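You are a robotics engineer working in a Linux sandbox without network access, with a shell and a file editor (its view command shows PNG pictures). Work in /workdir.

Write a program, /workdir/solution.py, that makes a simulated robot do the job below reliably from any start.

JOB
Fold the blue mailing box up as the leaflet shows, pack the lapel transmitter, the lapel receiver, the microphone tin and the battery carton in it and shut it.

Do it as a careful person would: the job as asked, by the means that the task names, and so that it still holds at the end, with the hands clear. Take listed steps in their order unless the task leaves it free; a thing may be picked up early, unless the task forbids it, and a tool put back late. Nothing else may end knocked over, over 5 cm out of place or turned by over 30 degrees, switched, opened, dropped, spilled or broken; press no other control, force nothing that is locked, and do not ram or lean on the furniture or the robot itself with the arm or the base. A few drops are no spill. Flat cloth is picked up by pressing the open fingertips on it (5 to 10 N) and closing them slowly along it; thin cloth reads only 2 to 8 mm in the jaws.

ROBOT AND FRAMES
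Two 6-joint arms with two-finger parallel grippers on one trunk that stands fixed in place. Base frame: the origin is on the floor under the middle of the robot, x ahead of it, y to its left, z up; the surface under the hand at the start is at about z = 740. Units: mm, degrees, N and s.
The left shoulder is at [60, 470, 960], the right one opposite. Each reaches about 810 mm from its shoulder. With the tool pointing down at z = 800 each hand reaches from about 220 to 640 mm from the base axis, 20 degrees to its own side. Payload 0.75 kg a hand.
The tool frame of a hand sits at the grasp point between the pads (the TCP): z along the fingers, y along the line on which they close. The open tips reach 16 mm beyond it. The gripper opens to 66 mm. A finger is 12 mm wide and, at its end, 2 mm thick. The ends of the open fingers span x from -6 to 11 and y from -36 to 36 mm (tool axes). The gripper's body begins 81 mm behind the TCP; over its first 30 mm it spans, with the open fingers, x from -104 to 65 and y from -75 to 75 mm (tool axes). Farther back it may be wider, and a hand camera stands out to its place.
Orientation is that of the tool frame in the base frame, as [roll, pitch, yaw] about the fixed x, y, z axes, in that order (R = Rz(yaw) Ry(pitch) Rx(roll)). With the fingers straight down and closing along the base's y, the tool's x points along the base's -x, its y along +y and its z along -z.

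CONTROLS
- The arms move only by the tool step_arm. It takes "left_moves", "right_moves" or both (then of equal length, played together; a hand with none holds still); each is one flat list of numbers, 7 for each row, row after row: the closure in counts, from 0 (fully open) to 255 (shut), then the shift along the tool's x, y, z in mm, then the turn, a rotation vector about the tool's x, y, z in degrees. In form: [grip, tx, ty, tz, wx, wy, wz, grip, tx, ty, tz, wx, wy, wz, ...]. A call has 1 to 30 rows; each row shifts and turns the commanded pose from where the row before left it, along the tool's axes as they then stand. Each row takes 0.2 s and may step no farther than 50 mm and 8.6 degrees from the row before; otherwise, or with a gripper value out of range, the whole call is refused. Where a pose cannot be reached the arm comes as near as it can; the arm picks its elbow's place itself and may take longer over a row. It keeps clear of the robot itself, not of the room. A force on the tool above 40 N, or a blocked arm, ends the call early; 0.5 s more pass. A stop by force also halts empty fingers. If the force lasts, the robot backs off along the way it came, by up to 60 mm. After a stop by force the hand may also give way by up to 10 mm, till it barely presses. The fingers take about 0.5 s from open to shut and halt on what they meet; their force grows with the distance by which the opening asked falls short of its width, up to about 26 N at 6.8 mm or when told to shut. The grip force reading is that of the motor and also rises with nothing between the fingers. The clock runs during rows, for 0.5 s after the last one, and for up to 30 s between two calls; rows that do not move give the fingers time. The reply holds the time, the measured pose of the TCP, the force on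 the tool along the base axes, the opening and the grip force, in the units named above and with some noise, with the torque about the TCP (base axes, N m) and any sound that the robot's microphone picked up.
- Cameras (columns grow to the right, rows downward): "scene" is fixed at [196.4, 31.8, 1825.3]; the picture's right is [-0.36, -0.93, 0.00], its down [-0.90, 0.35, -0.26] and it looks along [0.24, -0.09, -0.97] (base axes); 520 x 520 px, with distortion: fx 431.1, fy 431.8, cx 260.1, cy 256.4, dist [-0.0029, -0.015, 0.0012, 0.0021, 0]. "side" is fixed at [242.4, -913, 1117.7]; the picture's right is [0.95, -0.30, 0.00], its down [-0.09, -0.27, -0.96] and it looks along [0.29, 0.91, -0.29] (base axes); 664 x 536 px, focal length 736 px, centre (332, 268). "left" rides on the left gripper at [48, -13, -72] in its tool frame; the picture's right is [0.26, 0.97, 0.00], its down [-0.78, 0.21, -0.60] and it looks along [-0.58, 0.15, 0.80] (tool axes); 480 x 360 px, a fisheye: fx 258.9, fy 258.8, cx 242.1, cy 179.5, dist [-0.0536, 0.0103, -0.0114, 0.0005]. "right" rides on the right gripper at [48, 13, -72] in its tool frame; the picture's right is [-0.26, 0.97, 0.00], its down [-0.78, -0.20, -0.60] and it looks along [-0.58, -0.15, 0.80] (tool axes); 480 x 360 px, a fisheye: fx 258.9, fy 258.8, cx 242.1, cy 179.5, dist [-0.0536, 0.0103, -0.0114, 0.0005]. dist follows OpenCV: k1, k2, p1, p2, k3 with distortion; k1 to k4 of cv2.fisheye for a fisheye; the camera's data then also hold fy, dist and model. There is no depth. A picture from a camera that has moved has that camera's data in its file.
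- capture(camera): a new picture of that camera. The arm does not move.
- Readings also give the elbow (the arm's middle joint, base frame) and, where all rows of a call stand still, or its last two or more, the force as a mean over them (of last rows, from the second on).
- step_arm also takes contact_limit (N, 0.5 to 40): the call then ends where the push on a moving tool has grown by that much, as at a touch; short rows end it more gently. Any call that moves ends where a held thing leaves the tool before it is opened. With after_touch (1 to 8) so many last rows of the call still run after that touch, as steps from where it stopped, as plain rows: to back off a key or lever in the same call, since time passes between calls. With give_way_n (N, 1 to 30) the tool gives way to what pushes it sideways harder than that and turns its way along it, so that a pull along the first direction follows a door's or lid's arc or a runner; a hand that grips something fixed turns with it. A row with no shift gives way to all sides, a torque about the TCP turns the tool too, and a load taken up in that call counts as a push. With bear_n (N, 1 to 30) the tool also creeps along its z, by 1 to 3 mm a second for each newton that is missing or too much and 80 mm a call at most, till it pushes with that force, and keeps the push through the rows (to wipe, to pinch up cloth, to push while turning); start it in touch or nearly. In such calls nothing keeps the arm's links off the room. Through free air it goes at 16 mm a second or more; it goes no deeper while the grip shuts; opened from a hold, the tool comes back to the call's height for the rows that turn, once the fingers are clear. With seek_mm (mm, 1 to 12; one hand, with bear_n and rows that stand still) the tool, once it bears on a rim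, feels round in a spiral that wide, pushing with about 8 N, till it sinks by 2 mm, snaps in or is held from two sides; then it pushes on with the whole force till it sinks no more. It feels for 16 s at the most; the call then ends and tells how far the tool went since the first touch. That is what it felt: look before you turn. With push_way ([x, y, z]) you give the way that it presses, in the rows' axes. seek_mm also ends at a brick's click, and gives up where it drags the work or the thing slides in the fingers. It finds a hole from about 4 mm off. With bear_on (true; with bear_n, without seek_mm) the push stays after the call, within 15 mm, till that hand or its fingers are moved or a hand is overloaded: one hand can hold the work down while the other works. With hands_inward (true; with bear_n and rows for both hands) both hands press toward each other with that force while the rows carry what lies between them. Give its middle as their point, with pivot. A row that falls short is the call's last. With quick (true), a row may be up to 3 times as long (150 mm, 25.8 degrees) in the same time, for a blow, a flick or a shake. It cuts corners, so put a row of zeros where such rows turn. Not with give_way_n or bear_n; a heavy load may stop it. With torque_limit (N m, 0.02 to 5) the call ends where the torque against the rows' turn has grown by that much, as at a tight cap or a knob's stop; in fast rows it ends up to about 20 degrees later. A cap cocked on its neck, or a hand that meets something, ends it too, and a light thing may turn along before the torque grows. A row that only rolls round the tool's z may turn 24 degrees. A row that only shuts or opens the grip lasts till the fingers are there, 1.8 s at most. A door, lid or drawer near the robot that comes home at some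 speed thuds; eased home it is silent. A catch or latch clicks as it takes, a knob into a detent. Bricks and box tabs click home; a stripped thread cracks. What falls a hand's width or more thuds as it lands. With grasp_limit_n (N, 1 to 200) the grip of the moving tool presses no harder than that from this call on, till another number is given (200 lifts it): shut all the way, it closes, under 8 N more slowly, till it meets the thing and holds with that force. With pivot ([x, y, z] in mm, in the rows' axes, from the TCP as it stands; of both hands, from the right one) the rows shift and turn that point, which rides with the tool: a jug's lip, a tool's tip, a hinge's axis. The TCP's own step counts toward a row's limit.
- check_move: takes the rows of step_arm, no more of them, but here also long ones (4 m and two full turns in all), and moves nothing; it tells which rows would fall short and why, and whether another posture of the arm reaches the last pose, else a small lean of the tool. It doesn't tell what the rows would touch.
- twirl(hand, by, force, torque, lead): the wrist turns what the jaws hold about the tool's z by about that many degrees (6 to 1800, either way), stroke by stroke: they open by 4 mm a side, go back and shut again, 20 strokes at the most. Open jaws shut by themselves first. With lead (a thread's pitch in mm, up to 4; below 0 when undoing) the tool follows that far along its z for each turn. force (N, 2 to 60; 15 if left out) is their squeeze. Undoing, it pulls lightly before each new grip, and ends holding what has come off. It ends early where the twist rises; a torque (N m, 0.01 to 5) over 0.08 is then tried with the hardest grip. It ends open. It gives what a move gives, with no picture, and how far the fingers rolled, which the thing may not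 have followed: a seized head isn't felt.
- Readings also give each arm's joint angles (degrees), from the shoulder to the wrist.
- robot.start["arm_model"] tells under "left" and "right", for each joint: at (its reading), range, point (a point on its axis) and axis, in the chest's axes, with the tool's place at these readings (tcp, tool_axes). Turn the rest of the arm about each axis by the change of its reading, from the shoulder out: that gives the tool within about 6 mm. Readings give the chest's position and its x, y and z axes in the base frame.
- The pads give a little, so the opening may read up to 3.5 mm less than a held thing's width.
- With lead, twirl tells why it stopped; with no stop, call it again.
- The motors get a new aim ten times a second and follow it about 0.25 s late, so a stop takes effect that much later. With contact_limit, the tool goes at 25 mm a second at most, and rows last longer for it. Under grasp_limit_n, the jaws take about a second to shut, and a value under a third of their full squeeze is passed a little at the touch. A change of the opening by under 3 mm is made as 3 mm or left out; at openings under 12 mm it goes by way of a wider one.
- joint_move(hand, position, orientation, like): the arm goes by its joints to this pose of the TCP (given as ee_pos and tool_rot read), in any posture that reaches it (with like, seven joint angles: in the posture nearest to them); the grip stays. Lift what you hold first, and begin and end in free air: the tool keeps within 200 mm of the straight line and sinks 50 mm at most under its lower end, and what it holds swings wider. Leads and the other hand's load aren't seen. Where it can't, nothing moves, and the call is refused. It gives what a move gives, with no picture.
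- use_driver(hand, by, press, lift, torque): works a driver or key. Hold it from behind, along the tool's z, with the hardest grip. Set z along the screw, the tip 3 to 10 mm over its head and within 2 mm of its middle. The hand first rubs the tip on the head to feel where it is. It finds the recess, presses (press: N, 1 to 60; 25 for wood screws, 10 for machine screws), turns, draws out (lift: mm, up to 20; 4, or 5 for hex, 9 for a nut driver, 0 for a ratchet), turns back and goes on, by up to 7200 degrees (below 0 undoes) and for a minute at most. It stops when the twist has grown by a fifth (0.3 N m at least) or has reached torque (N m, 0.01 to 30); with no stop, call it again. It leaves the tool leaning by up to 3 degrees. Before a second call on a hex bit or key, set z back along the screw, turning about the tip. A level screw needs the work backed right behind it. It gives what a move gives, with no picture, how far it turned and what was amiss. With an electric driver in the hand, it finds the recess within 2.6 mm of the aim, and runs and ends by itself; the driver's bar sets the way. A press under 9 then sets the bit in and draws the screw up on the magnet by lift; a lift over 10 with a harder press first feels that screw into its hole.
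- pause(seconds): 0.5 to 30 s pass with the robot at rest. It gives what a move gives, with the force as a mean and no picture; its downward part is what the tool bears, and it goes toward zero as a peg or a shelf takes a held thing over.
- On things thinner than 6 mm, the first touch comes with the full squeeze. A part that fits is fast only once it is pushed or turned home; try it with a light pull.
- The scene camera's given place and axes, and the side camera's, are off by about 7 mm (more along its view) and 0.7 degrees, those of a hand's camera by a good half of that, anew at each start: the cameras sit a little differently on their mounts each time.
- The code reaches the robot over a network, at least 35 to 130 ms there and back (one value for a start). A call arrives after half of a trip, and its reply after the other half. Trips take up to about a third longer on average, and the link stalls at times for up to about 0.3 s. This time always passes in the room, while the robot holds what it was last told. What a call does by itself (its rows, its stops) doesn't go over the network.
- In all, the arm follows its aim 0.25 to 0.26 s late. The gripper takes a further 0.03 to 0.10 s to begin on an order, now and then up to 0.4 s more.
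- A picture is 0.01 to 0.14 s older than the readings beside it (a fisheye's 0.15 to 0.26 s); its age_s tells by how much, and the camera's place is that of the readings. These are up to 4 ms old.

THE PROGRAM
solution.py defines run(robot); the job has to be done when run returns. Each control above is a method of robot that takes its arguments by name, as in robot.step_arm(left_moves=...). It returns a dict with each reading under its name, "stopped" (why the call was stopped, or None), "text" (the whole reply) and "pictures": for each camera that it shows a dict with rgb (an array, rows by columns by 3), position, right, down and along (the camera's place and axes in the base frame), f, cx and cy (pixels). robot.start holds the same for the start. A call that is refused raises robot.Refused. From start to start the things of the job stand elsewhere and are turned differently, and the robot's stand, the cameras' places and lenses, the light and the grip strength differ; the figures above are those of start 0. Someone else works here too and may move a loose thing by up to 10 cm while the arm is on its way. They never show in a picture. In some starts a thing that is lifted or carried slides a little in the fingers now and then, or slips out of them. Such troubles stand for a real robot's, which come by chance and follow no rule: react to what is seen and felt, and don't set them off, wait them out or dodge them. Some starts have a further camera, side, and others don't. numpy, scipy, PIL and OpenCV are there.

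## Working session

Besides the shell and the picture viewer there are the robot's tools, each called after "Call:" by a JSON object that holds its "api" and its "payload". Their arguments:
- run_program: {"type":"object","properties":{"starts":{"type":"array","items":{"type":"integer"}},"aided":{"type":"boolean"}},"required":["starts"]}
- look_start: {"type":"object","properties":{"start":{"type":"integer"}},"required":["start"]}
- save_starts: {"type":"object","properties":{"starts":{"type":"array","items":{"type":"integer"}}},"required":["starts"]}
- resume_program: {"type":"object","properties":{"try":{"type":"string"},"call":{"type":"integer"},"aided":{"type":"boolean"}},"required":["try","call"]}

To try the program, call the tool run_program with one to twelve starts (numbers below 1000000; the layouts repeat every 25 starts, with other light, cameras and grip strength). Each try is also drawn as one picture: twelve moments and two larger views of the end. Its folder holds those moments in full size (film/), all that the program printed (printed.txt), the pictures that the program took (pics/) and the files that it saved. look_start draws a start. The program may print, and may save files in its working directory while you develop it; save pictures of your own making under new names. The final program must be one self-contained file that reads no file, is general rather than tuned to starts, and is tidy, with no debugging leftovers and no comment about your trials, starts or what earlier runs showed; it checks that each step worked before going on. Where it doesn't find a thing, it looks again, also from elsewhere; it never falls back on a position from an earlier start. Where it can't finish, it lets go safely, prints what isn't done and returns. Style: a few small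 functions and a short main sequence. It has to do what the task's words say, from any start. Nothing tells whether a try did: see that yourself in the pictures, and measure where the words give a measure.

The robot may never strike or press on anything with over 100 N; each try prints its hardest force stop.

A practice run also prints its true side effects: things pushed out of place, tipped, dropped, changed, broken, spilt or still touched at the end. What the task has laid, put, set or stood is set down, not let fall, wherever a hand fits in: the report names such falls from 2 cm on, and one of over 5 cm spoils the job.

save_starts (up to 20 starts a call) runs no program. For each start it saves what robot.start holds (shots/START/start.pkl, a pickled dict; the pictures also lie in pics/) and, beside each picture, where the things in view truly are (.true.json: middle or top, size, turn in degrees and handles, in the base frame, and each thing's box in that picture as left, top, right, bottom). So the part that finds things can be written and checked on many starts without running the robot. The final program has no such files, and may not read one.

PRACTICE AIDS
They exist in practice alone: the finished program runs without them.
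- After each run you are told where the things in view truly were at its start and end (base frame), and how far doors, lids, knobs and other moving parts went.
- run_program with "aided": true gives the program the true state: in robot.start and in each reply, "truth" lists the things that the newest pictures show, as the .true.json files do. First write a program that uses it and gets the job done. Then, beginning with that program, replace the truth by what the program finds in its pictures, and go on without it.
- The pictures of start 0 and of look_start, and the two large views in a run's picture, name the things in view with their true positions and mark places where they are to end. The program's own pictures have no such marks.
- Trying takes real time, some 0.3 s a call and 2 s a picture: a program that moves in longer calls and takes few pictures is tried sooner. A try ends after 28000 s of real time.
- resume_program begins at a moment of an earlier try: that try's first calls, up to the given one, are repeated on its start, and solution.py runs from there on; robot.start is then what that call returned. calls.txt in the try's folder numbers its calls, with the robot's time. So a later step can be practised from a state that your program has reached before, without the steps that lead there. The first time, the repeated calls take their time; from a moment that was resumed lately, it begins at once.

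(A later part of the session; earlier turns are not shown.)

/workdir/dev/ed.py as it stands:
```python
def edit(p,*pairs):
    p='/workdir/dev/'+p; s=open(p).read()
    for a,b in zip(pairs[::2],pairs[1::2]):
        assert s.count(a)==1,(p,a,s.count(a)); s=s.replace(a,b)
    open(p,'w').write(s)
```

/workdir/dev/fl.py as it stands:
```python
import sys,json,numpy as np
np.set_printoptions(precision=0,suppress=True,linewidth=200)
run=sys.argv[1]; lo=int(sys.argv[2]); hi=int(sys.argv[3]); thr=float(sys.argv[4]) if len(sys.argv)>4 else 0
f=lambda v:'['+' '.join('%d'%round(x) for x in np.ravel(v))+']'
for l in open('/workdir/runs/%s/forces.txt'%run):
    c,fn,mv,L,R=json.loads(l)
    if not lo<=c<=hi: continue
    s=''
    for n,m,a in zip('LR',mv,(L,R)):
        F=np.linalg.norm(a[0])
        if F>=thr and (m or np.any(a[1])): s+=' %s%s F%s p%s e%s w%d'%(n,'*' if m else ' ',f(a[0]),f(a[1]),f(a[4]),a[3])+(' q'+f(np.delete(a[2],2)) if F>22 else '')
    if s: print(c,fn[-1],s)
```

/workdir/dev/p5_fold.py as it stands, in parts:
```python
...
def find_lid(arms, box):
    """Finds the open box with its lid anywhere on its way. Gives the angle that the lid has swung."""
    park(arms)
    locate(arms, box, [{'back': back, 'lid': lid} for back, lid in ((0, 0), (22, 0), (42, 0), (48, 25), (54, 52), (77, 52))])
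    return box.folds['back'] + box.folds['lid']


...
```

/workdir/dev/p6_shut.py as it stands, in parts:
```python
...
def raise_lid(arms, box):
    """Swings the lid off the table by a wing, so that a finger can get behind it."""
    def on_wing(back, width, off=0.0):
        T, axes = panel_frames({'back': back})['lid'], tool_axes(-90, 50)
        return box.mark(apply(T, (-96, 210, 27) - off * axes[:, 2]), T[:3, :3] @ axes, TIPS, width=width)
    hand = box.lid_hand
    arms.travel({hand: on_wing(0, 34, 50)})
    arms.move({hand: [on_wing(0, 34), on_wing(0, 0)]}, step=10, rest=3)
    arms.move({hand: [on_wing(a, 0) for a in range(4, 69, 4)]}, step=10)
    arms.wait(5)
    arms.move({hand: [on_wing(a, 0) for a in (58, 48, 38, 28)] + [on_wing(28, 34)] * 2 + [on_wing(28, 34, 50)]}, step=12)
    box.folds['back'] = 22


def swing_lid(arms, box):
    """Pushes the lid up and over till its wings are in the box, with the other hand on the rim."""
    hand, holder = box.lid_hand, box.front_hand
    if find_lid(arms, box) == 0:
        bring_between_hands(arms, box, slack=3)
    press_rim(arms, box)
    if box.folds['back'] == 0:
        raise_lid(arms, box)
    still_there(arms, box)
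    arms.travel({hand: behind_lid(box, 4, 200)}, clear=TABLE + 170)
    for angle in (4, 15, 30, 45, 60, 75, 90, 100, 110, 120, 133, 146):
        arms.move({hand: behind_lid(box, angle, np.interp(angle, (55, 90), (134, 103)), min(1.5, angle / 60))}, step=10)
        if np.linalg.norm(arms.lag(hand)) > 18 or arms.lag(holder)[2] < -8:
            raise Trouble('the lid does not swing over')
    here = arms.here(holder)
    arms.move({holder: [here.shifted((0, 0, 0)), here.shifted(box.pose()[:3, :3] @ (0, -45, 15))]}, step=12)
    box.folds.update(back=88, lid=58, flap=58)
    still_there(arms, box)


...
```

Call:
{"api": "resume_program", "payload": {"try": "113_start97", "call": 553, "aided": true}}

```text
start 97: the program ran to its end; ended at 1314 s after 73 calls; force stops 0; side effects: none; picture: runs/116_start97/film.png
truly, at the start (base frame, mm): blue mailing box middle [411.0, -75.0, 741.0], turned 25.0 degrees; lapel transmitter middle [605.0, -430.0, 750.0], turned 44.0 degrees; blue mailing box inside top [410.0, -73.0, 743.0], turned 25.0 degrees; lapel receiver middle [377.0, -322.0, 750.0], turned 25.0 degrees; microphone tin middle [400.0, 299.0, 749.0], turned 74.0 degrees; battery carton middle [596.0, 369.0, 748.0], turned -138.0 degrees; blue mailing box left side middle [294.0, -129.0, 741.0], turned to 0.0 degrees (shut 90.0, open 0.0); blue mailing box left front ear middle [340.0, -226.0, 741.0], turned to -0.0 degrees (shut 90.0, open 0.0); blue mailing box left back ear middle [249.0, -31.0, 741.0], turned to 0.0 degrees (shut 90.0, open 0.0); blue mailing box front wall middle [456.0, -173.0, 741.0], turned to -0.0 degrees (shut 90.0, open 0.0); blue mailing box wall top middle [469.0, -200.0, 741.0], turned to -0.0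 degrees (shut 90.0, open 0.0); blue mailing box back wall middle [365.0, 23.0, 741.0], turned to -0.0 degrees (shut 90.0, open 0.0); blue mailing box lid middle [321.0, 117.0, 741.0], turned to -0.0 degrees (shut 90.0, open 0.0); blue mailing box inner wall middle [482.0, -226.0, 741.0], turned to -0.0 degrees (shut 90.0, open 0.0); blue mailing box lid flap middle [279.0, 206.0, 741.0], turned to 0.0 degrees (shut 90.0, open 0.0); blue mailing box right lid wing middle [426.0, 170.0, 741.0], turned to 0.0 degrees (shut 90.0, open 0.0)
truly, at the end (base frame, mm): blue mailing box middle [402.0, -8.0, 741.0], turned 0.0 degrees; lapel transmitter middle [438.0, -31.0, 753.0], turned 92.0 degrees; blue mailing box inside top [402.0, -7.0, 743.0], turned 0.0 degrees; lapel receiver middle [356.0, -31.0, 753.0], turned 90.0 degrees; microphone tin middle [445.0, 35.0, 752.0], turned 17.0 degrees; battery carton middle [357.0, 25.0, 751.0], turned -90.0 degrees; blue mailing box wall top middle [403.0, -87.0, 794.0], turned to 90.6 degrees (shut 90.0, open 0.0); blue mailing box front wall middle [403.0, -90.0, 768.0], turned to 89.5 degrees (shut 90.0, open 0.0); blue mailing box left back ear middle [329.0, 70.0, 768.0], turned to 89.5 degrees (shut 90.0, open 0.0); blue mailing box inner wall middle [403.0, -83.0, 768.0], turned to 88.6 degrees (shut 90.0, open 0.0); blue mailing box lid flap middle [403.0, -78.0, 767.0], turned to 85.6 degrees (shut 90.0, open 0.0)
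truly, parts that move: blue mailing box left side turns from 90 (shut) to 0 (open) degrees: 0 at the start, 0 to 89.9 on the way, 89.8 at the end; blue mailing box left front ear turns from 90 (shut) to 0 (open) degrees: -0 at the start, -0 to -0 on the way, -0 at the end; blue mailing box left back ear turns from 90 (shut) to 0 (open) degrees: 0 at the start, 0 to 90 on the way, 89.5 at the end; blue mailing box front wall turns from 90 (shut) to 0 (open) degrees: -0 at the start, -0 to 90.5 on the way, 89.5 at the end; blue mailing box wall top turns from 90 (shut) to 0 (open) degrees: -0 at the start, -0 to 90.8 on the way, 90.6 at the end; blue mailing box back wall turns from 90 (shut) to 0 (open) degrees: -0 at the start, -0 to 90.5 on the way, 87.7 at the end; blue mailing box lid turns from 90 (shut) to 0 (open) degrees: -0 at the start, -0.9 to 94.7 on the way, 94.2 at the end; blue mailing box inner wall turns from 90 (shut) to 0 (open) degrees: -0 at the start, -0 to 88.6 on the way, 88.6 at the end
```

```bash
cd /workdir; cat runs/116_start97/log.txt | cut -c1-170 | sed 's/\. / /g; s/  */ /g'
```

```text
> 553 shut
565 raise B/L/F 0 0 58 w 91 -999 [401.0, -8.0] 0 lidz 742.0 | [-96 212 27.] e [ 0 2 -0.] | [ -3 -74 58.] e [-3 1 -1.]
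567 raise B/L/F 65 4 58 w 90 -999 [401.0, -8.0] 0 lidz 861.0 | [-99 108 128.] e [-3 2 -3.] | [ -3 -74 58.] e [-3 1 -1.]
570 raise B/L/F -999 -1 58 w 90 -999 [402.0, -8.0] 0 lidz 766.0 | [-98 195 133.] e [-2 1 0.] | [ -3 -74 58.] e [-3 1 -1.]
574 swing B/L/F 16 0 58 w 90 89 [402.0, -7.0] 0 lidz 777.0 | [ -0 267 13.] e [-0 -1 -0.] | [ -5 -75 58.] e [-3 1 -1.]
576 swing B/L/F 23 0 58 w 90 89 [402.0, -7.0] 0 lidz 792.0 | [ -2 262 48.] e [-2 0 -1.] | [ -5 -75 58.] e [-3 1 -1.]
578 swing B/L/F 34 2 58 w 90 89 [402.0, -7.0] 0 lidz 816.0 | [ -1 245 94.] e [-1 1 1.] | [ -5 -75 58.] e [-3 1 -1.]
580 swing B/L/F 46 4 58 w 90 89 [402.0, -7.0] 0 lidz 838.0 | [ -1 215 133.] e [-1 0 1.] | [ -5 -75 58.] e [-3 1 -1.]
582 swing B/L/F 58 6 58 w 90 89 [402.0, -7.0] 0 lidz 855.0 | [ -0 175 159.] e [-0 1 0.] | [ -5 -75 58.] e [-3 1 -1.]
584 swing B/L/F 72 7 58 w 90 89 [402.0, -7.0] 0 lidz 867.0 | [ -1 128 164.] e [-1 1 -1.] | [ -5 -75 58.] e [-3 1 -1.]
586 swing B/L/F 86 7 58 w 90 89 [402.0, -7.0] 0 lidz 871.0 | [ -1 87 157.] e [-1 1 0.] | [ -5 -75 58.] e [-3 1 -1.]
588 swing B/L/F 90 11 58 w 90 89 [402.0, -7.0] 0 lidz 870.0 | [ -1 67 156.] e [-1 -0 -0.] | [ -5 -75 58.] e [-3 1 -1.]
590 swing B/L/F 90 20 58 w 90 89 [402.0, -7.0] 0 lidz 866.0 | [ 0 50 152.] e [0 1 1.] | [ -5 -75 58.] e [-3 1 -1.]
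592 swing B/L/F 90 30 58 w 90 89 [402.0, -7.0] 0 lidz 861.0 | [ 2 33 144.] e [2 2 0.] | [ -5 -75 58.] e [-3 1 -1.]
594 swing B/L/F 90 43 58 w 90 89 [402.0, -7.0] 0 lidz 850.0 | [ 2 14 130.] e [ 2 1 -1.] | [ -5 -75 58.] e [-3 1 -1.]
596 swing B/L/F 90 54 58 w 90 89 [402.0, -7.0] 0 lidz 838.0 | [ 1 -2 114.] e [2 2 1.] | [ -5 -75 58.] e [-3 1 -1.]
598 swing B/L/F 90 55 58 w 90 89 [402.0, -7.0] 0 lidz 838.0 | [ 2 -3 114.] e [1 1 1.] | [ -2 -121 75.] e [0 0 1.]
602 tuck_ B/L/F 90 65 58 w 90 89 [402.0, -7.0] 0 lidz 827.0 | [-1 12 87.] e [-1 -1 1.] | [ -1 -121 82.] e [-1 1 2.]
604 tuck_ B/L/F 90 64 110 w 90 89 [402.0, -8.0] 0 lidz 827.0 | [-1 12 87.] e [-1 -1 1.] | [ -0 -64 61.] e [-0 -3 -3.]
606 tuck_ B/L/F 90 67 113 w 90 89 [402.0, -8.0] 0 lidz 824.0 | [-1 10 84.] e [-1 -1 3.] | [ -2 -64 61.] e [-2 -1 -3.]
608 tuck_ B/L/F 90 72 115 w 90 89 [402.0, -8.0] 0 lidz 818.0 | [-1 8 79.] e [-1 -2 1.] | [ -2 -65 62.] e [-2 -1 -2.]
610 tuck_ B/L/F 90 75 114 w 90 89 [402.0, -8.0] 0 lidz 815.0 | [-0 8 76.] e [-0 -1 2.] | [ -1 -67 62.] e [-1 -1 -1.]
612 tuck_ B/L/F 90 77 97 w 90 89 [402.0, -8.0] 0 lidz 812.0 | [-1 7 74.] e [-1 -2 0.] | [ -0 -101 77.] e [-1 -0 1.]
614 tuck_ B/L/F 88 95 85 w 90 88 [402.0, -8.0] 0 lidz 791.0 | [-2 9 55.] e [-1 2 -2.] | [ -1 -102 77.] e [-1 -1 1.]
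< ok 62s d0 [402.0, -8.0] 0.0 Fw=90 inw=89 LBear=90 flap=86 wtop=91
```

```bash
cd /workdir; python3 - <<'EOF'
import sys; sys.path.insert(0,'/workdir/dev')
from ed import edit
edit('p6_shut.py',"(55, 90), (134, 103)","(55, 90), (137, 103)","for angle in (4, 15,","for angle in (3, 15,","box.folds['back'] = 22","box.folds['back'] = 12")
edit('p5_fold.py',"((0, 0), (22, 0), (42, 0),","((0, 0), (18, 0), (42, 0),")
EOF
python3 dev/fl.py 113_start79 218 252; grep -A6 "> 215" runs/113_start79/log.txt | cut -c1-200; grep calib runs/113_start79/log.txt | tail -1
```

```text
218 _tm  L* F[-4 6 20] p[0 0 -14] e[-2 0 0] w0
220 _tm  L  F[-4 6 19] p[0 0 -14] e[-2 0 0] w0 R* F[-2 -1 3] p[0 0 0] e[-3 -1 1] w0
221 _tm  L  F[-4 6 21] p[0 0 -14] e[-2 0 0] w0 q[48 53 72 35 28 -54] R* F[10 2 -6] p[-1 1 0] e[1 -1 0] w0
222 _tm  L  F[-4 6 19] p[0 0 -14] e[-2 0 0] w0 R* F[-6 -6 4] p[1 1 0] e[1 0 1] w0
224 _tm  L  F[-2 4 19] p[0 0 -14] e[-2 0 0] w0 R* F[-1 1 -5] p[0 0 0] e[-1 -2 0] w0
225 _tm  L  F[-2 4 19] p[0 0 -14] e[-2 0 0] w0 R* F[1 1 2] p[0 0 0] e[-2 0 -1] w0
226 _tm  L  F[-1 5 20] p[0 0 -14] e[3 3 1] w0 R* F[-13 -8 6] p[1 1 0] e[-6 -2 -3] w0
227 _tm  L  F[3 8 24] p[0 0 -14] e[21 18 2] w0 q[46 52 72 35 28 -54] R* F[-16 -30 19] p[-1 1 0] e[14 -32 -2] w0 q[28 39 102 51 51 -122]
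229 _tm  L  F[3 4 19] p[0 0 -14] e[22 19 1] w0 R* F[-1 0 -4] p[0 0 0] e[0 0 -1] w0
230 _tm  L  F[4 6 20] p[0 0 -14] e[22 18 1] w0 R* F[5 1 1] p[0 0 0] e[-1 -1 -1] w0
232 _tm  L* F[0 1 -6] p[0 0 0] e[2 2 0] w0
233 _tm  L* F[6 -1 1] p[0 0 0] e[-2 0 0] w0
236 _tm  L* F[1 -2 2] p[0 0 0] e[-2 -2 1] w0 R* F[1 1 3] p[0 0 0] e[-2 -1 2] w0
237 _tm  L* F[-12 7 12] p[5 -3 -8] e[1 0 0] w0 R* F[7 7 7] p[-3 -4 -8] e[0 -3 0] w0
238 _tm  L* F[-1 1 -5] p[0 0 0] e[0 0 0] w0 R* F[0 -1 -5] p[0 0 0] e[-2 0 -1] w0
239 _tm  L* F[5 -2 1] p[0 0 0] e[-2 -1 1] w0 R* F[5 1 1] p[0 0 0] e[0 -2 -2] w0
243 _tm  L* F[2 -2 3] p[0 0 0] e[-3 -2 0] w0 R* F[1 1 3] p[0 0 0] e[0 -1 0] w0
244 _tm  L* F[-12 7 12] p[6 0 -8] e[4 6 0] w0 R* F[8 3 5] p[-4 0 -8] e[2 -3 0] w0
245 _tm  L* F[0 2 -4] p[0 0 0] e[-1 1 0] w0 R* F[0 -1 -5] p[0 0 0] e[3 -2 3] w0
246 _tm  L* F[6 -1 1] p[0 0 0] e[0 -1 0] w0 R* F[6 1 1] p[0 0 0] e[0 -3 1] w0
250 _tm  L* F[1 -1 4] p[0 0 0] e[-5 -1 1] w0
251 _tm  L* F[-8 9 22] p[0 0 -14] e[-6 0 1] w0 q[49 52 73 36 27 -53]
> 215 turn_ears -1
TROUBLE 228 Trouble('an ear does not go round') [436.0, -84.0] -1.0 LBear=-39 LFear=-39 Lside=94 RBear=-41 RFear=-37 Rside=94
> 234 turn_ears -1
< ok 43s d2 [437.0, -85.0] 0.0 LBear=-38 LFear=88 Lside=88 RBear=-41 RFear=87 Rside=88
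> 269 turn_ears 1
< ok 38s d2 [425.0, -27.0] 0.0 LBear=88 LFear=87 Lside=89 RBear=85 RFear=87 Rside=89
> 304 roll_front
  calib [-0.1  0.3 -0.3 -1.8  0.4  0.6 -8.1  1.9 -3.3] [-0.3 -0.2 -0.   2.6  1.7 -3.   4.1 -0.9  0.5] place err [-3.6  3.6  0.4]
```

```bash
cd /workdir; for r in runs/11[123]_start*; do echo -n "$(basename $r | cut -c10-): "; grep -A3 "raise_side -1" $r/log.txt | grep "< ok" | head -1| grep -o "[LR]side=[0-9]*" | cut -d= -f2 | tr '\n' ' '; echo -n "> "; grep -A2 "turn_ears 1" $r/log.txt | grep "< ok" | head -1| grep -o "[LR]\(side\|[FB]ear\)=[0-9]*" | cut -d= -f2| tr '\n' ' '; echo -n "| "; done; echo; python3 - <<'EOF'
import json,glob,numpy as np
# largest lag/force in the first ear sweep
out=[]
for r in sorted(glob.glob('/workdir/runs/11[123]_start*')):
    m=[]
    for l in open(r+'/forces.txt'):
        c,fn,mv,L,R=json.loads(l)
        if 'turn_ear' in fn:
            a=L if mv[0] else R
            if np.any(a[1]): m.append(round(float(np.linalg.norm(a[4]))))
    out.append((r[-2:],max(m)))
print(out)
EOF
```

```text
25: 95 > 88 86 88 85 85 88 | 28: 94 > 87 86 88 85 84 88 | 31: 95 > 89 86 89 84 86 89 | 37: 93 > 88 90 87 86 81 87 | 43: 94 > 87 87 88 85 84 88 | 44: 94 > 89 87 88 85 85 88 | 47: 94 > 87 86 88 85 86 88 | 48: 94 > 87 88 88 85 84 88 | 57: 94 > 88 85 88 86 84 88 | 59: 94 > 89 88 89 85 84 89 | 61: 94 > 85 86 89 88 86 88 | 62: 94 > 88 87 89 86 82 88 | 63: 94 > 86 86 88 88 86 89 | 66: 95 > 86 86 88 87 85 89 | 68: 94 > 88 87 87 85 84 88 | 72: 95 > | 75: 95 > 87 93 88 84 85 88 | 76: 95 > 87 90 88 85 86 88 | 77: 94 > 88 86 88 86 85 88 | 79: 94 > 88 87 89 85 87 89 | 80: 94 > 88 90 88 86 85 88 | 83: 94 > 87 86 88 86 86 89 | 85: 95 > 87 86 88 86 85 88 | 89: 95 > 86 86 88 88 88 88 | 90: 94 > 88 89 88 85 84 89 | 92: 94 > 87 87 88 86 84 88 | 97: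 95 > 86 87 88 87 86 88 | 99: 94 > 88 86 89 86 85 88 | 
[('25', 3), ('28', 3), ('31', 4), ('37', 3), ('43', 3), ('44', 3), ('47', 3), ('48', 4), ('57', 3), ('59', 4), ('61', 4), ('62', 4), ('63', 4), ('66', 3), ('68', 3), ('72', 81), ('75', 8), ('76', 5), ('77', 3), ('79', 35), ('80', 3), ('83', 4), ('85', 3), ('89', 4), ('90', 3), ('92', 4), ('97', 6), ('99', 3)]
```

```bash
cd /workdir; wc -l dev/p[0-9]*.py; cat dev/mk.sh; cat dev/p0_core.py dev/p1_move.py
```

```text
  275 dev/p0_core.py
  237 dev/p1_move.py
  251 dev/p2_see.py
   63 dev/p3_calib.py
  219 dev/p4_items.py
  405 dev/p5_fold.py
  106 dev/p6_shut.py
   43 dev/p7_main.py
 1599 total
#!/bin/bash
cd /workdir; cat dev/p[0-9]*.py dev/x_util.py "$@" > solution.py; python3 -m py_compile solution.py
"""Folds the blue mailing box, packs the four parts of the microphone set in it and shuts it."""
import re
from contextlib import suppress
from itertools import product

import cv2
import numpy as np
from scipy.spatial.transform import Rotation

TABLE = 740.0
HANDS = ('left', 'right')
SIDE = {'left': 1, 'right': -1}
UP = np.array([0.0, 0.0, 1.0])


class Trouble(Exception):
    """A step did not go as it should."""


# ---------------------------------------------------------------- geometry

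def unit(v):
    v = np.asarray(v, float)
    return v / np.linalg.norm(v)


def rot(axis, degrees):
    return cv2.Rodrigues(unit(axis) * np.radians(degrees))[0]


def frame(position=(0, 0, 0), axes=None):
    T = np.eye(4)
    T[:3, 3] = position
    if axes is not None:
        T[:3, :3] = axes
    return T


def inverse(T):
    return frame(-T[:3, :3].T @ T[:3, 3], T[:3, :3].T)


def apply(T, points):
    return np.asarray(points, float) @ T[:3, :3].T + T[:3, 3]


def turn_about(point, axis, degrees):
    R = rot(axis, degrees)
    return frame(point - R @ np.asarray(point, float), R)


def twist(v):
    """The frame of a shift (mm) and a rotation vector (degrees)."""
    return frame(v[:3], cv2.Rodrigues(np.radians(v[3:6]))[0])


def untwist(T):
    return np.r_[T[:3, 3], np.degrees(Rotation.from_matrix(T[:3, :3]).as_rotvec())]


def blend(A, B, share):
    return A @ twist(untwist(inverse(A) @ B) * share)


def flat_pose(x, y, yaw):
    return frame((x, y, TABLE), rot(UP, yaw))


def heading_of(v):
    return np.degrees(np.arctan2(v[1], v[0]))


def wrap(degrees):
    return (degrees + 180) % 360 - 180


def tool_axes(heading, slope, roll=0.0):
    """Fingers pointing towards a compass heading and down by a slope; at roll 0
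    they close level, with the camera below and the bracket above them."""
    level = np.array([[0, 0, 1.0], [0, 1, 0], [-1, 0, 0]])
    return rot(UP, heading) @ rot((0, 1, 0), slope) @ level @ rot(UP, roll)


def aim(along, closing):
    """Tool axes with the fingers along one direction, closing as nearly as can be along another."""
    z = unit(along)
    y = unit(closing - z * np.dot(closing, z))
    return np.c_[np.cross(y, z), y, z]


def cos_sin(degrees):
    return np.cos(np.radians(degrees)), np.sin(np.radians(degrees))


# ---------------------------------------------------------------- cameras

def camera_pose(pic):
    u, _, vt = np.linalg.svd(np.array([pic['right'], pic['down'], pic['along']], float).T)
    return frame(pic['position'], u @ vt)


def project(pic, camera, points):
    c = apply(inverse(camera), points)
    d = pic.get('dist')
    if pic.get('model') == 'fisheye':
        r = np.hypot(c[..., 0], c[..., 1]) + 1e-9
        t = np.minimum(np.arctan2(r, c[..., 2]), 1.35)
        q = t * t
        s = t * (1 + q * (d[0] + q * (d[1] + q * (d[2] + q * d[3])))) / r
        x, y = c[..., 0] * s, c[..., 1] * s
    else:
        z = np.maximum(c[..., 2], 1.0)
        x, y = c[..., 0] / z, c[..., 1] / z
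        if d is not None:
            q = np.minimum(x * x + y * y, 1.5)
            k = 1 + q * (d[0] + q * (d[1] + q * d[4]))
            x, y = (x * k + 2 * d[2] * x * y + d[3] * (q + 2 * x * x),
                    y * k + d[2] * (q + 2 * y * y) + 2 * d[3] * x * y)
    return np.stack([pic['f'] * x + pic['cx'], pic.get('fy', pic['f']) * y + pic['cy']], -1)


def cast(points, eye, z):
    """Where points seem to lie on the level plane at height z, to an eye above them."""
    return (eye + (points - eye) * (eye[2] - z) / np.maximum(eye[2] - points[:, 2:], 1.0))[:, :2]


# ---------------------------------------------------------------- kinematics

UPPER_ARM, FOREARM, WRIST_TO_TCP = np.hypot(300, 60), 300.0, 199.7
ELBOW_SET = np.degrees(np.arctan2(60, 300))


def links(hand, q):
    """Frames of the six joints and of the tool, at these joint readings."""
    s = SIDE[hand]
    steps = (((60, 470 * s, 960), UP, -s * q[0]), ((0, 0, 0), (0, 1, 0), q[1]),
             ((60, 0, 300), (0, 1, 0), q[2] - 90), ((200, 0, 0), (1, 0, 0), -s * q[3]),
             ((100, 0, 0), (0, 1, 0), q[4]), ((WRIST_TO_TCP, 0, 0), (1, 0, 0), -s * q[5]))
    T, out = np.eye(4), []
    for shift, axis, angle in steps:
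        T = T @ frame(shift, rot(axis, angle))
        out.append(T)
    return out + [T @ frame(axes=tool_axes(0, 0))]


def joints_for(hand, T, near=None):
    """Joint angles (elbow up; the wrist as near as can be to a posture) for a tool pose,
    and the reach to spare in mm."""
    s = SIDE[hand]
    w = T[:3, 3] - WRIST_TO_TCP * T[:3, 2] - (60, 470 * s, 960)
    heading, out, span = heading_of(w), np.hypot(w[0], w[1]), np.linalg.norm(w)
    spare = UPPER_ARM + FOREARM - span
    at_shoulder = np.degrees(np.arccos(np.clip((UPPER_ARM**2 + span**2 - FOREARM**2) / (2 * UPPER_ARM * span), -1, 1)))
    at_elbow = np.degrees(np.arccos(np.clip((UPPER_ARM**2 + FOREARM**2 - span**2) / (2 * UPPER_ARM * FOREARM), -1, 1)))
    lean = 90 - np.degrees(np.arctan2(w[2], out)) - at_shoulder - ELBOW_SET
    bend = 180 - at_elbow + ELBOW_SET
    M = (rot(UP, heading) @ rot((0, 1, 0), lean + bend - 90)).T @ T[:3, :3] @ tool_axes(0, 0).T
    pitch = np.degrees(np.arccos(np.clip(M[0, 0], -1, 1)))
    roll = np.degrees(np.arctan2(M[1, 0], -M[2, 0]))
    spin = np.degrees(np.arctan2(M[0, 1], M[0, 2]))
    if abs(wrap(-s * roll - (0 if near is None else near[3]))) > (120 if near is None else 90):
        roll, pitch, spin = wrap(roll + 180), -pitch, wrap(spin + 180)
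    return np.array([-s * heading, lean, bend, -s * roll, pitch, -s * spin]), spare


def bearing(hand, point):
    """The heading from a hand's shoulder to a point."""
    return heading_of(point[:2] - np.array([60, 470 * SIDE[hand]]))


def block(x, y, z, spacing=12.0):
    """Points on the surface of a block with these spans."""
    axes = [np.linspace(a, b, max(2, int(abs(b - a) / spacing) + 2)) for a, b in (x, y, z)]
    grid = np.stack(np.meshgrid(*axes, indexing='ij'), -1).reshape(-1, 3)
    return grid[np.any((grid == grid.min(0)) | (grid == grid.max(0)), axis=1)]


FINGER_PROFILE = np.array([[15, -1, 8, 1.2], [0, -6, 11, 7], [-25, -12, 15, 16], [-42, -15, 21, 23],
                           [-50, -16, 24, 26], [-81, -18, 23, 26]], float)


def finger_points():
    """The surface of the finger on the +y side, shut: its section at each z is given by FINGER_PROFILE."""
    points = []
    for z in np.r_[15:-50:-4, -50:-82:-8]:
        x0, x1, thick = (np.interp(-z, -FINGER_PROFILE[:, 0], FINGER_PROFILE[:, k]) for k in (1, 2, 3))
        points.append(block((x0, x1), (0, thick), (z, z), 7.0))
    return np.unique(np.concatenate(points), axis=0)


FINGER = finger_points()
BODY = np.concatenate([block((-22, 24), (-68, 68), (-81, -97)), block((-30, 24), (-32, 32), (-97, -200), 18),
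                       block((36, 62), (-24, 24), (-62, -90)), block((-104, -30), (-23, 23), (-84, -135), 15)])


def hand_points(width):
    return np.concatenate([FINGER + (0, width / 2, 0), (FINGER + (0, width / 2, 0)) * (1, -1, 1), BODY])


def arm_balls(hand, q):
    """Centres of balls (some 40 mm in radius) that fill the arm from the shoulder to the wrist."""
    frames = links(hand, q)
    shoulder, elbow, wrist = (frames[k][:3, 3] for k in (1, 2, 4))
    return np.concatenate([np.linspace(shoulder, elbow, 8), np.linspace(elbow, wrist, 9), [apply(frames[5], (-150, 0, 0))]])


# ---------------------------------------------------------------- the box

CARD = 2.6
HALF_W, HALF_D, WALL = 101.5, 81.5, 53.0


def rectangle(x0, x1, y0, y1):
    return [(x0, y0), (x1, y0), (x1, y1), (x0, y1)]


def symmetric(half):
    return half + [(-x, y) for x, y in reversed(half)]


def blank_panels():
    """Each panel: its parent, a point and the axis of its crease, and its outline on the flat blank.
    The box's x runs along the front wall and its y towards the lid."""
    panels = {
        'base': (None, None, None, rectangle(-HALF_W, HALF_W, -HALF_D, HALF_D)),
        'front': ('base', (0, -81.5), (-1, 0), rectangle(-100.5, 100.5, -134.7, -81.5)),
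        'rim': ('front', (0, -134.7), (-1, 0), rectangle(-98.5, 98.5, -141.5, -134.7)),
        'inner': ('rim', (0, -141.5), (-1, 0), symmetric(
            [(98, -141.5), (95, -192.6), (73, -192.6), (72, -195.5), (40, -195.5), (39, -192.6)])),
        'back': ('base', (0, 81.5), (1, 0), rectangle(-100.5, 100.5, 81.5, 134.5)),
        'lid': ('back', (0, 134.5), (1, 0), rectangle(-96, 96, 134.5, 287.5)),
        'flap': ('lid', (0, 287.5), (1, 0), symmetric([(92, 287.5), (80, 332)]))}
    wing = [(96, 138.5), (110, 146.5), (122, 159), (141, 190.5), (141, 263), (96, 280)]
    ear = [(103.5, 78.5), (152.7, 78.5), (152.7, 119), (142.5, 137.5), (103.5, 137.5)]
    for s, mark in ((1, '+'), (-1, '-')):
        panels['side' + mark] = ('base', (s * HALF_W, 0), (0, -s), rectangle(s * HALF_W, s * 154.5, -78.5, 78.5))
        panels['wing' + mark] = ('lid', (s * 96, 0), (0, -s), [(s * x, y) for x, y in wing])
        for e, end in ((1, 'back'), (-1, 'front')):
            panels[end + ' ear' + mark] = ('side' + mark, (0, e * 78.5), (e, 0), [(s * x, e * y) for x, y in ear])
    return panels


PANELS = blank_panels()


def panel_frames(folds):
    """Where each panel of the blank gets to with the creases folded by these angles."""
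    out = {}
    for name, (parent, point, axis, _) in PANELS.items():
        out[name] = np.eye(4) if parent is None else out[parent] @ turn_about(
            np.r_[point, CARD / 2], np.r_[axis, 0], folds.get(name, 0.0))
    return out


class Box:
    """What is known of the box. Its frame has x away from the robot and y towards
    the lid, so it is a mirrored frame where the lid lies to the right."""

    def __init__(self, place, mirror):
        self.place, self.mirror, self.folds = np.array(place, float), mirror, {}
        self.lid_hand, self.front_hand = HANDS[::mirror]

    def pose(self, place=None):
        return flat_pose(*(self.place if place is None else place)) @ np.diag([1, self.mirror, 1, 1])

    def mark(self, point, axes, tip, push=(0, 0, 0), width=None):
        """Puts a point of the tool (tip) at a point of the box."""
        B = self.pose()
        R = B[:3, :3] @ axes
        return Mark(frame(apply(B, point) - R @ np.asarray(tip, float), R * (1, self.mirror, 1)), B[:3, :3] @ push, width)

    def outlines(self, eye, folds, place=None):
        """The panels as they cover the table, to an eye."""
        return [cast(apply(self.pose(place) @ T, [(x, y, CARD) for x, y in PANELS[name][3]]), eye, TABLE)
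                for name, T in panel_frames(folds).items()]


# ---------------------------------------------------------------- motion

LINK_MASSES = ((1, 0.79, (20, 0, 210)), (2, 0.32, (105, 0, 0)), (3, 0.41, (50, 0, 0)),
               (4, 0.115, (46, 0, 10)), (5, 0.85, (75, 0, 20)))


def joint_axes(hand, frames):
    s = -SIDE[hand]
    return np.array([T[:3, :3] @ a for T, a in zip(
        frames, ((0, 0, s), (0, 1, 0), (0, 1, 0), (s, 0, 0), (0, 1, 0), (s, 0, 0)))])


def weight_torques(hand, q):
    frames = links(hand, q)
    axes, out = joint_axes(hand, frames), np.zeros(6)
    for link, mass, centre in LINK_MASSES:
        arms = (apply(frames[link], centre) - np.array([T[:3, 3] for T in frames[:link + 1]])) / 1000
        out[:link + 1] += np.sum(axes[:link + 1] * np.cross(arms, (0, 0, -9.81 * mass)), axis=1)
    return out


def force_torques(hand, q, force):
    frames = links(hand, q)
    arms = (frames[-1][:3, 3] - np.array([T[:3, 3] for T in frames[:6]])) / 1000
    return np.sum(joint_axes(hand, frames) * np.cross(arms, force), axis=1)


def correction(hand, q, errors):
    """From where a tool is read to where it is, given the joints' offsets and the shoulder's shift."""
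    return frame(errors[6:9]) @ links(hand, q + errors[:6])[-1] @ inverse(links(hand, q)[-1])


OPEN = 66.0
SAG = np.array([0, 0.155, 0.07, 0.2, 0.22, 0])
GIVE = np.array([0.5, 0.33, 0.25, 0.8, 0.6, 0])
DRAG = np.array([0.32, 0.16, 0.37, 0.18, 0.09, 0.38])
DRAG_BY_LOAD = np.array([0, 0.067, 0.017, 0.06, 0.03, 0])


class Arm:
    """One arm: its calibration, the pose it was told and the pose that is meant by it."""

    def __init__(self, hand, start):
        self.hand, self.errors = hand, np.zeros(9)
        self.width = OPEN
        self.restart(start)

    def restart(self, reply):
        self.posture = self.strained = self.angles(reply) + self.errors[:6]
        self.meant, self.push, self.way = self.pose(reply), np.zeros(3), np.zeros(6)
        self.go_slack(reply)

    def go_slack(self, reply):
        """After a stop, the robot aims the arm so that it stays where it is."""
        q = self.angles(reply)
        self.told, self.adrift = links(self.hand, q - SAG * weight_torques(self.hand, q))[-1], True

    def angles(self, reply):
        return np.delete(reply[self.hand + '_joint angles'], 2)

    def reading(self, reply):
        axes = Rotation.from_euler('xyz', reply[self.hand + '_tool_rot'], degrees=True).as_matrix()
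        return frame(reply[self.hand + '_ee_pos'], axes)

    def pose(self, reply):
        return correction(self.hand, self.angles(reply), self.errors) @ self.reading(reply)

    def joints(self, T, near=None):
        return joints_for(self.hand, frame(-self.errors[6:9]) @ T, near)[0]

    def tool(self, q):
        return frame(self.errors[6:9]) @ links(self.hand, q)[-1]

    def order_for(self, T, push):
        """The pose to tell the arm so that, with its errors, sag and friction, it truly
        gets to T and pushes there with that force."""
        q = self.joints(T, self.posture)
        weight, effort = weight_torques(self.hand, q), force_torques(self.hand, q, push)
        strained = q + GIVE * effort
        self.way = np.clip(self.way + wrap(strained - self.strained) / 0.15, -1, 1)
        self.meant, self.posture, self.strained, self.push = T, q, strained, push
        lead = self.way * (DRAG + DRAG_BY_LOAD * np.abs(weight - effort)) - SAG * weight
        return links(self.hand, strained - self.errors[:6] + lead)[-1]


class Mark:
    """A point of a hand's path: the tool's pose, its push there and the opening (None: as before)."""

    def __init__(self, pose, push=(0, 0, 0), width=None):
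        self.pose, self.push, self.width = pose, np.asarray(push, float), width

    def shifted(self, shift):
        return Mark(frame(shift) @ self.pose, width=self.width)


class Arms:
    """Both arms: turns paths of true poses into rows."""

    def __init__(self, robot):
        self.robot, self.last = robot, robot.start
        self.arm = {h: Arm(h, robot.start) for h in HANDS}
        self.camera_errors = {'left': np.zeros(15), 'right': np.zeros(15), 'scene': np.zeros(6)}
        self.surveys, self.wood, self.clicks, self.holder = [], {}, 0, None

    def pose(self, hand):
        return self.arm[hand].pose(self.last)

    def here(self, hand):
        arm = self.arm[hand]
        return Mark(arm.meant, arm.push, arm.width)

    def lag(self, hand):
        """From where a hand is meant to be to where it is."""
        return (self.pose(hand) - self.arm[hand].meant)[:3, 3]

    def width(self, hand):
        return self.last[hand + '_width']

    def wait(self, seconds):
        self.last = self.robot.pause(seconds=seconds)

    def send(self, orders, **options):
        """Plays one call's worth of orders. Gives the reason if it was stopped."""
        moves = {}
        for h, steps in orders.items():
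            arm, rows = self.arm[h], []
            for T, width in steps:
                rows += [np.clip(255 * (1 - width / OPEN), 0, 255), *untwist(inverse(arm.told) @ T)]
                arm.told, arm.adrift = T, True
            moves[h + '_moves'] = [float(v) for v in rows]
        self.last = self.robot.step_arm(**moves, **options)
        self.clicks += self.last.get('heard', '').count('click')
        if self.last['stopped']:
            for arm in self.arm.values():
                arm.go_slack(self.last)
        return self.last['stopped'] or ('a pose was out of reach' if 'hand out of reach' in self.last['text'] else None)

    def play(self, orders, step=48, patience=4, **options):
        """Plays lists of orders. Both arms go slack at a stop, which also comes when a panel slips from
        between the fingers or snaps. So they ease back to their orders and go on, unless it recurs."""
        standing = {h: (arm.told, arm.width) for h, arm in self.arm.items()}
        orders = self.within_row_limits(orders, step)
        while any(orders.values()):
            stop, done = self.send({h: o[:30] for h, o in orders.items()}, **options), 30
            if stop:
                patience -= 1 if 'left the tool' in stop else 3
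                if patience < 0 or not self.last['stopped']:
                    for h in HANDS if self.last['stopped'] else orders:
                        self.arm[h].restart(self.last)
                    raise Trouble(stop)
                done = int((re.findall(r'row (\d+)', stop) or [30])[0])
                self.play({h: orders[h][:done][-1:] if h in orders else [standing[h]] for h in HANDS}, 12, patience)
            orders = {h: o[done:] for h, o in orders.items()}

    def find_aim(self, hand):
        """Rows count from the arm's aim, so their errors add up: this tells it a new aim outright."""
        arm = self.arm[hand]
        arm.told, arm.adrift = arm.order_for(arm.meant, np.zeros(3)), False
        self.last = self.robot.joint_move(
            hand=hand, position=arm.told[:3, 3].tolist(), like=self.last[hand + '_joint angles'],
            orientation=Rotation.from_matrix(arm.told[:3, :3]).as_euler('xyz', degrees=True).tolist())

    def move(self, paths, step=20.0, turn=6.0, rest=0, **options):
        """Moves the hands through their lists of marks, together."""
        paths = {h: [p] if isinstance(p, Mark) else p for h, p in paths.items()}
        orders = {h: [] for h in paths}
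        for i in range(max(len(p) for p in paths.values())):
            legs = {h: (self.here(h), p[min(i, len(p) - 1)]) for h, p in paths.items()}
            n = max(rows_between(a, b, step, turn) for a, b in legs.values())
            for h, (a, b) in legs.items():
                self.arm[h].width = a.width if b.width is None else b.width
                for t in np.arange(1, n + 1) / n:
                    order = self.arm[h].order_for(blend(a.pose, b.pose, t), a.push + (b.push - a.push) * t)
                    orders[h].append((order, a.width + (self.arm[h].width - a.width) * t))
        self.play({h: o + o[-1:] * rest for h, o in orders.items()}, **options)

    def insist(self, hand, most):
        """Pushes harder, up to a force, where the hand has been held back from its mark."""
        here = self.here(hand)
        push = here.push - 0.55 * self.lag(hand)
        self.move({hand: Mark(here.pose, push * min(1.0, most / np.linalg.norm(push)))}, rest=2)

    def travel(self, goals, clear=TABLE + 110, **options):
        """A long move by the joints, with the TCP kept above a height on the way."""
        paths = {}
        for h, goal in goals.items():
            arm = self.arm[h]
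            ends = [frame((0, 0, max(0, clear - T[2, 3]))) @ T for T in (arm.meant, goal.pose)]
            a, b = arm.joints(ends[0], arm.posture), arm.joints(ends[1])
            way = [arm.tool(a + (b - a) * t) for t in np.linspace(0, 1, 9)]
            paths[h] = [Mark(frame((0, 0, max(0, clear - T[2, 3]))) @ T, width=goal.width if i else None)
                        for i, T in enumerate(way)] + [goal]
        self.move(paths, step=40, turn=8, **options)

    def within_row_limits(self, orders, step):
        out = {h: [(self.arm[h].told, None)] for h in orders}
        for steps in zip(*orders.values()):
            legs = {h: (out[h][-1][0], T, width) for h, (T, width) in zip(orders, steps)}
            n = max(rows_between(Mark(a), Mark(b), step, 8.3) for a, b, _ in legs.values())
            for h, (a, b, width) in legs.items():
                out[h] += [(blend(a, b, k / n), width) for k in range(1, n + 1)]
        return {h: o[1:] for h, o in out.items()}


def rows_between(a, b, step, turn):
    gap = untwist(inverse(a.pose) @ b.pose)
    return int(max(np.linalg.norm(gap[:3]) / step, np.linalg.norm(gap[3:]) / turn, np.linalg.norm(b.push - a.push) / 6)) + 1


PARKED = {h: Mark(frame((250, 460 * SIDE[h], 950), tool_axes(0, 90))) for h in HANDS}


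def park(arms, *hands):
    moving = {h: PARKED[h] for h in hands or HANDS if not np.allclose(arms.arm[h].meant, PARKED[h].pose, atol=0.01)}
    if moving:
        arms.travel(moving)
    for h in hands or HANDS:
        if arms.arm[h].adrift:
            arms.find_aim(h)


def let_go(arms, hand, height=70):
    here = arms.here(hand)
    arms.move({hand: [here.shifted((0, 0, 0)), here.shifted((0, 0, height))]}, step=15)


def retreat(arms):
    """Eases the hands off whatever they touch and parks them, last the one that holds the box down."""
    for hand in sorted(HANDS, key=lambda h: h == arms.holder):
        for _ in range(3):
            with suppress(Trouble, arms.robot.Refused):
                loose = Mark(arms.pose(hand), width=min(OPEN, arms.width(hand) + 16 * (arms.width(hand) > 1.5)))
                arms.move({hand: [loose] * 3 + [loose.shifted(max(0, TABLE + 130 - loose.pose[2, 3]) * UP)]}, step=10, grasp_limit_n=200)
                park(arms, hand)
                break
```

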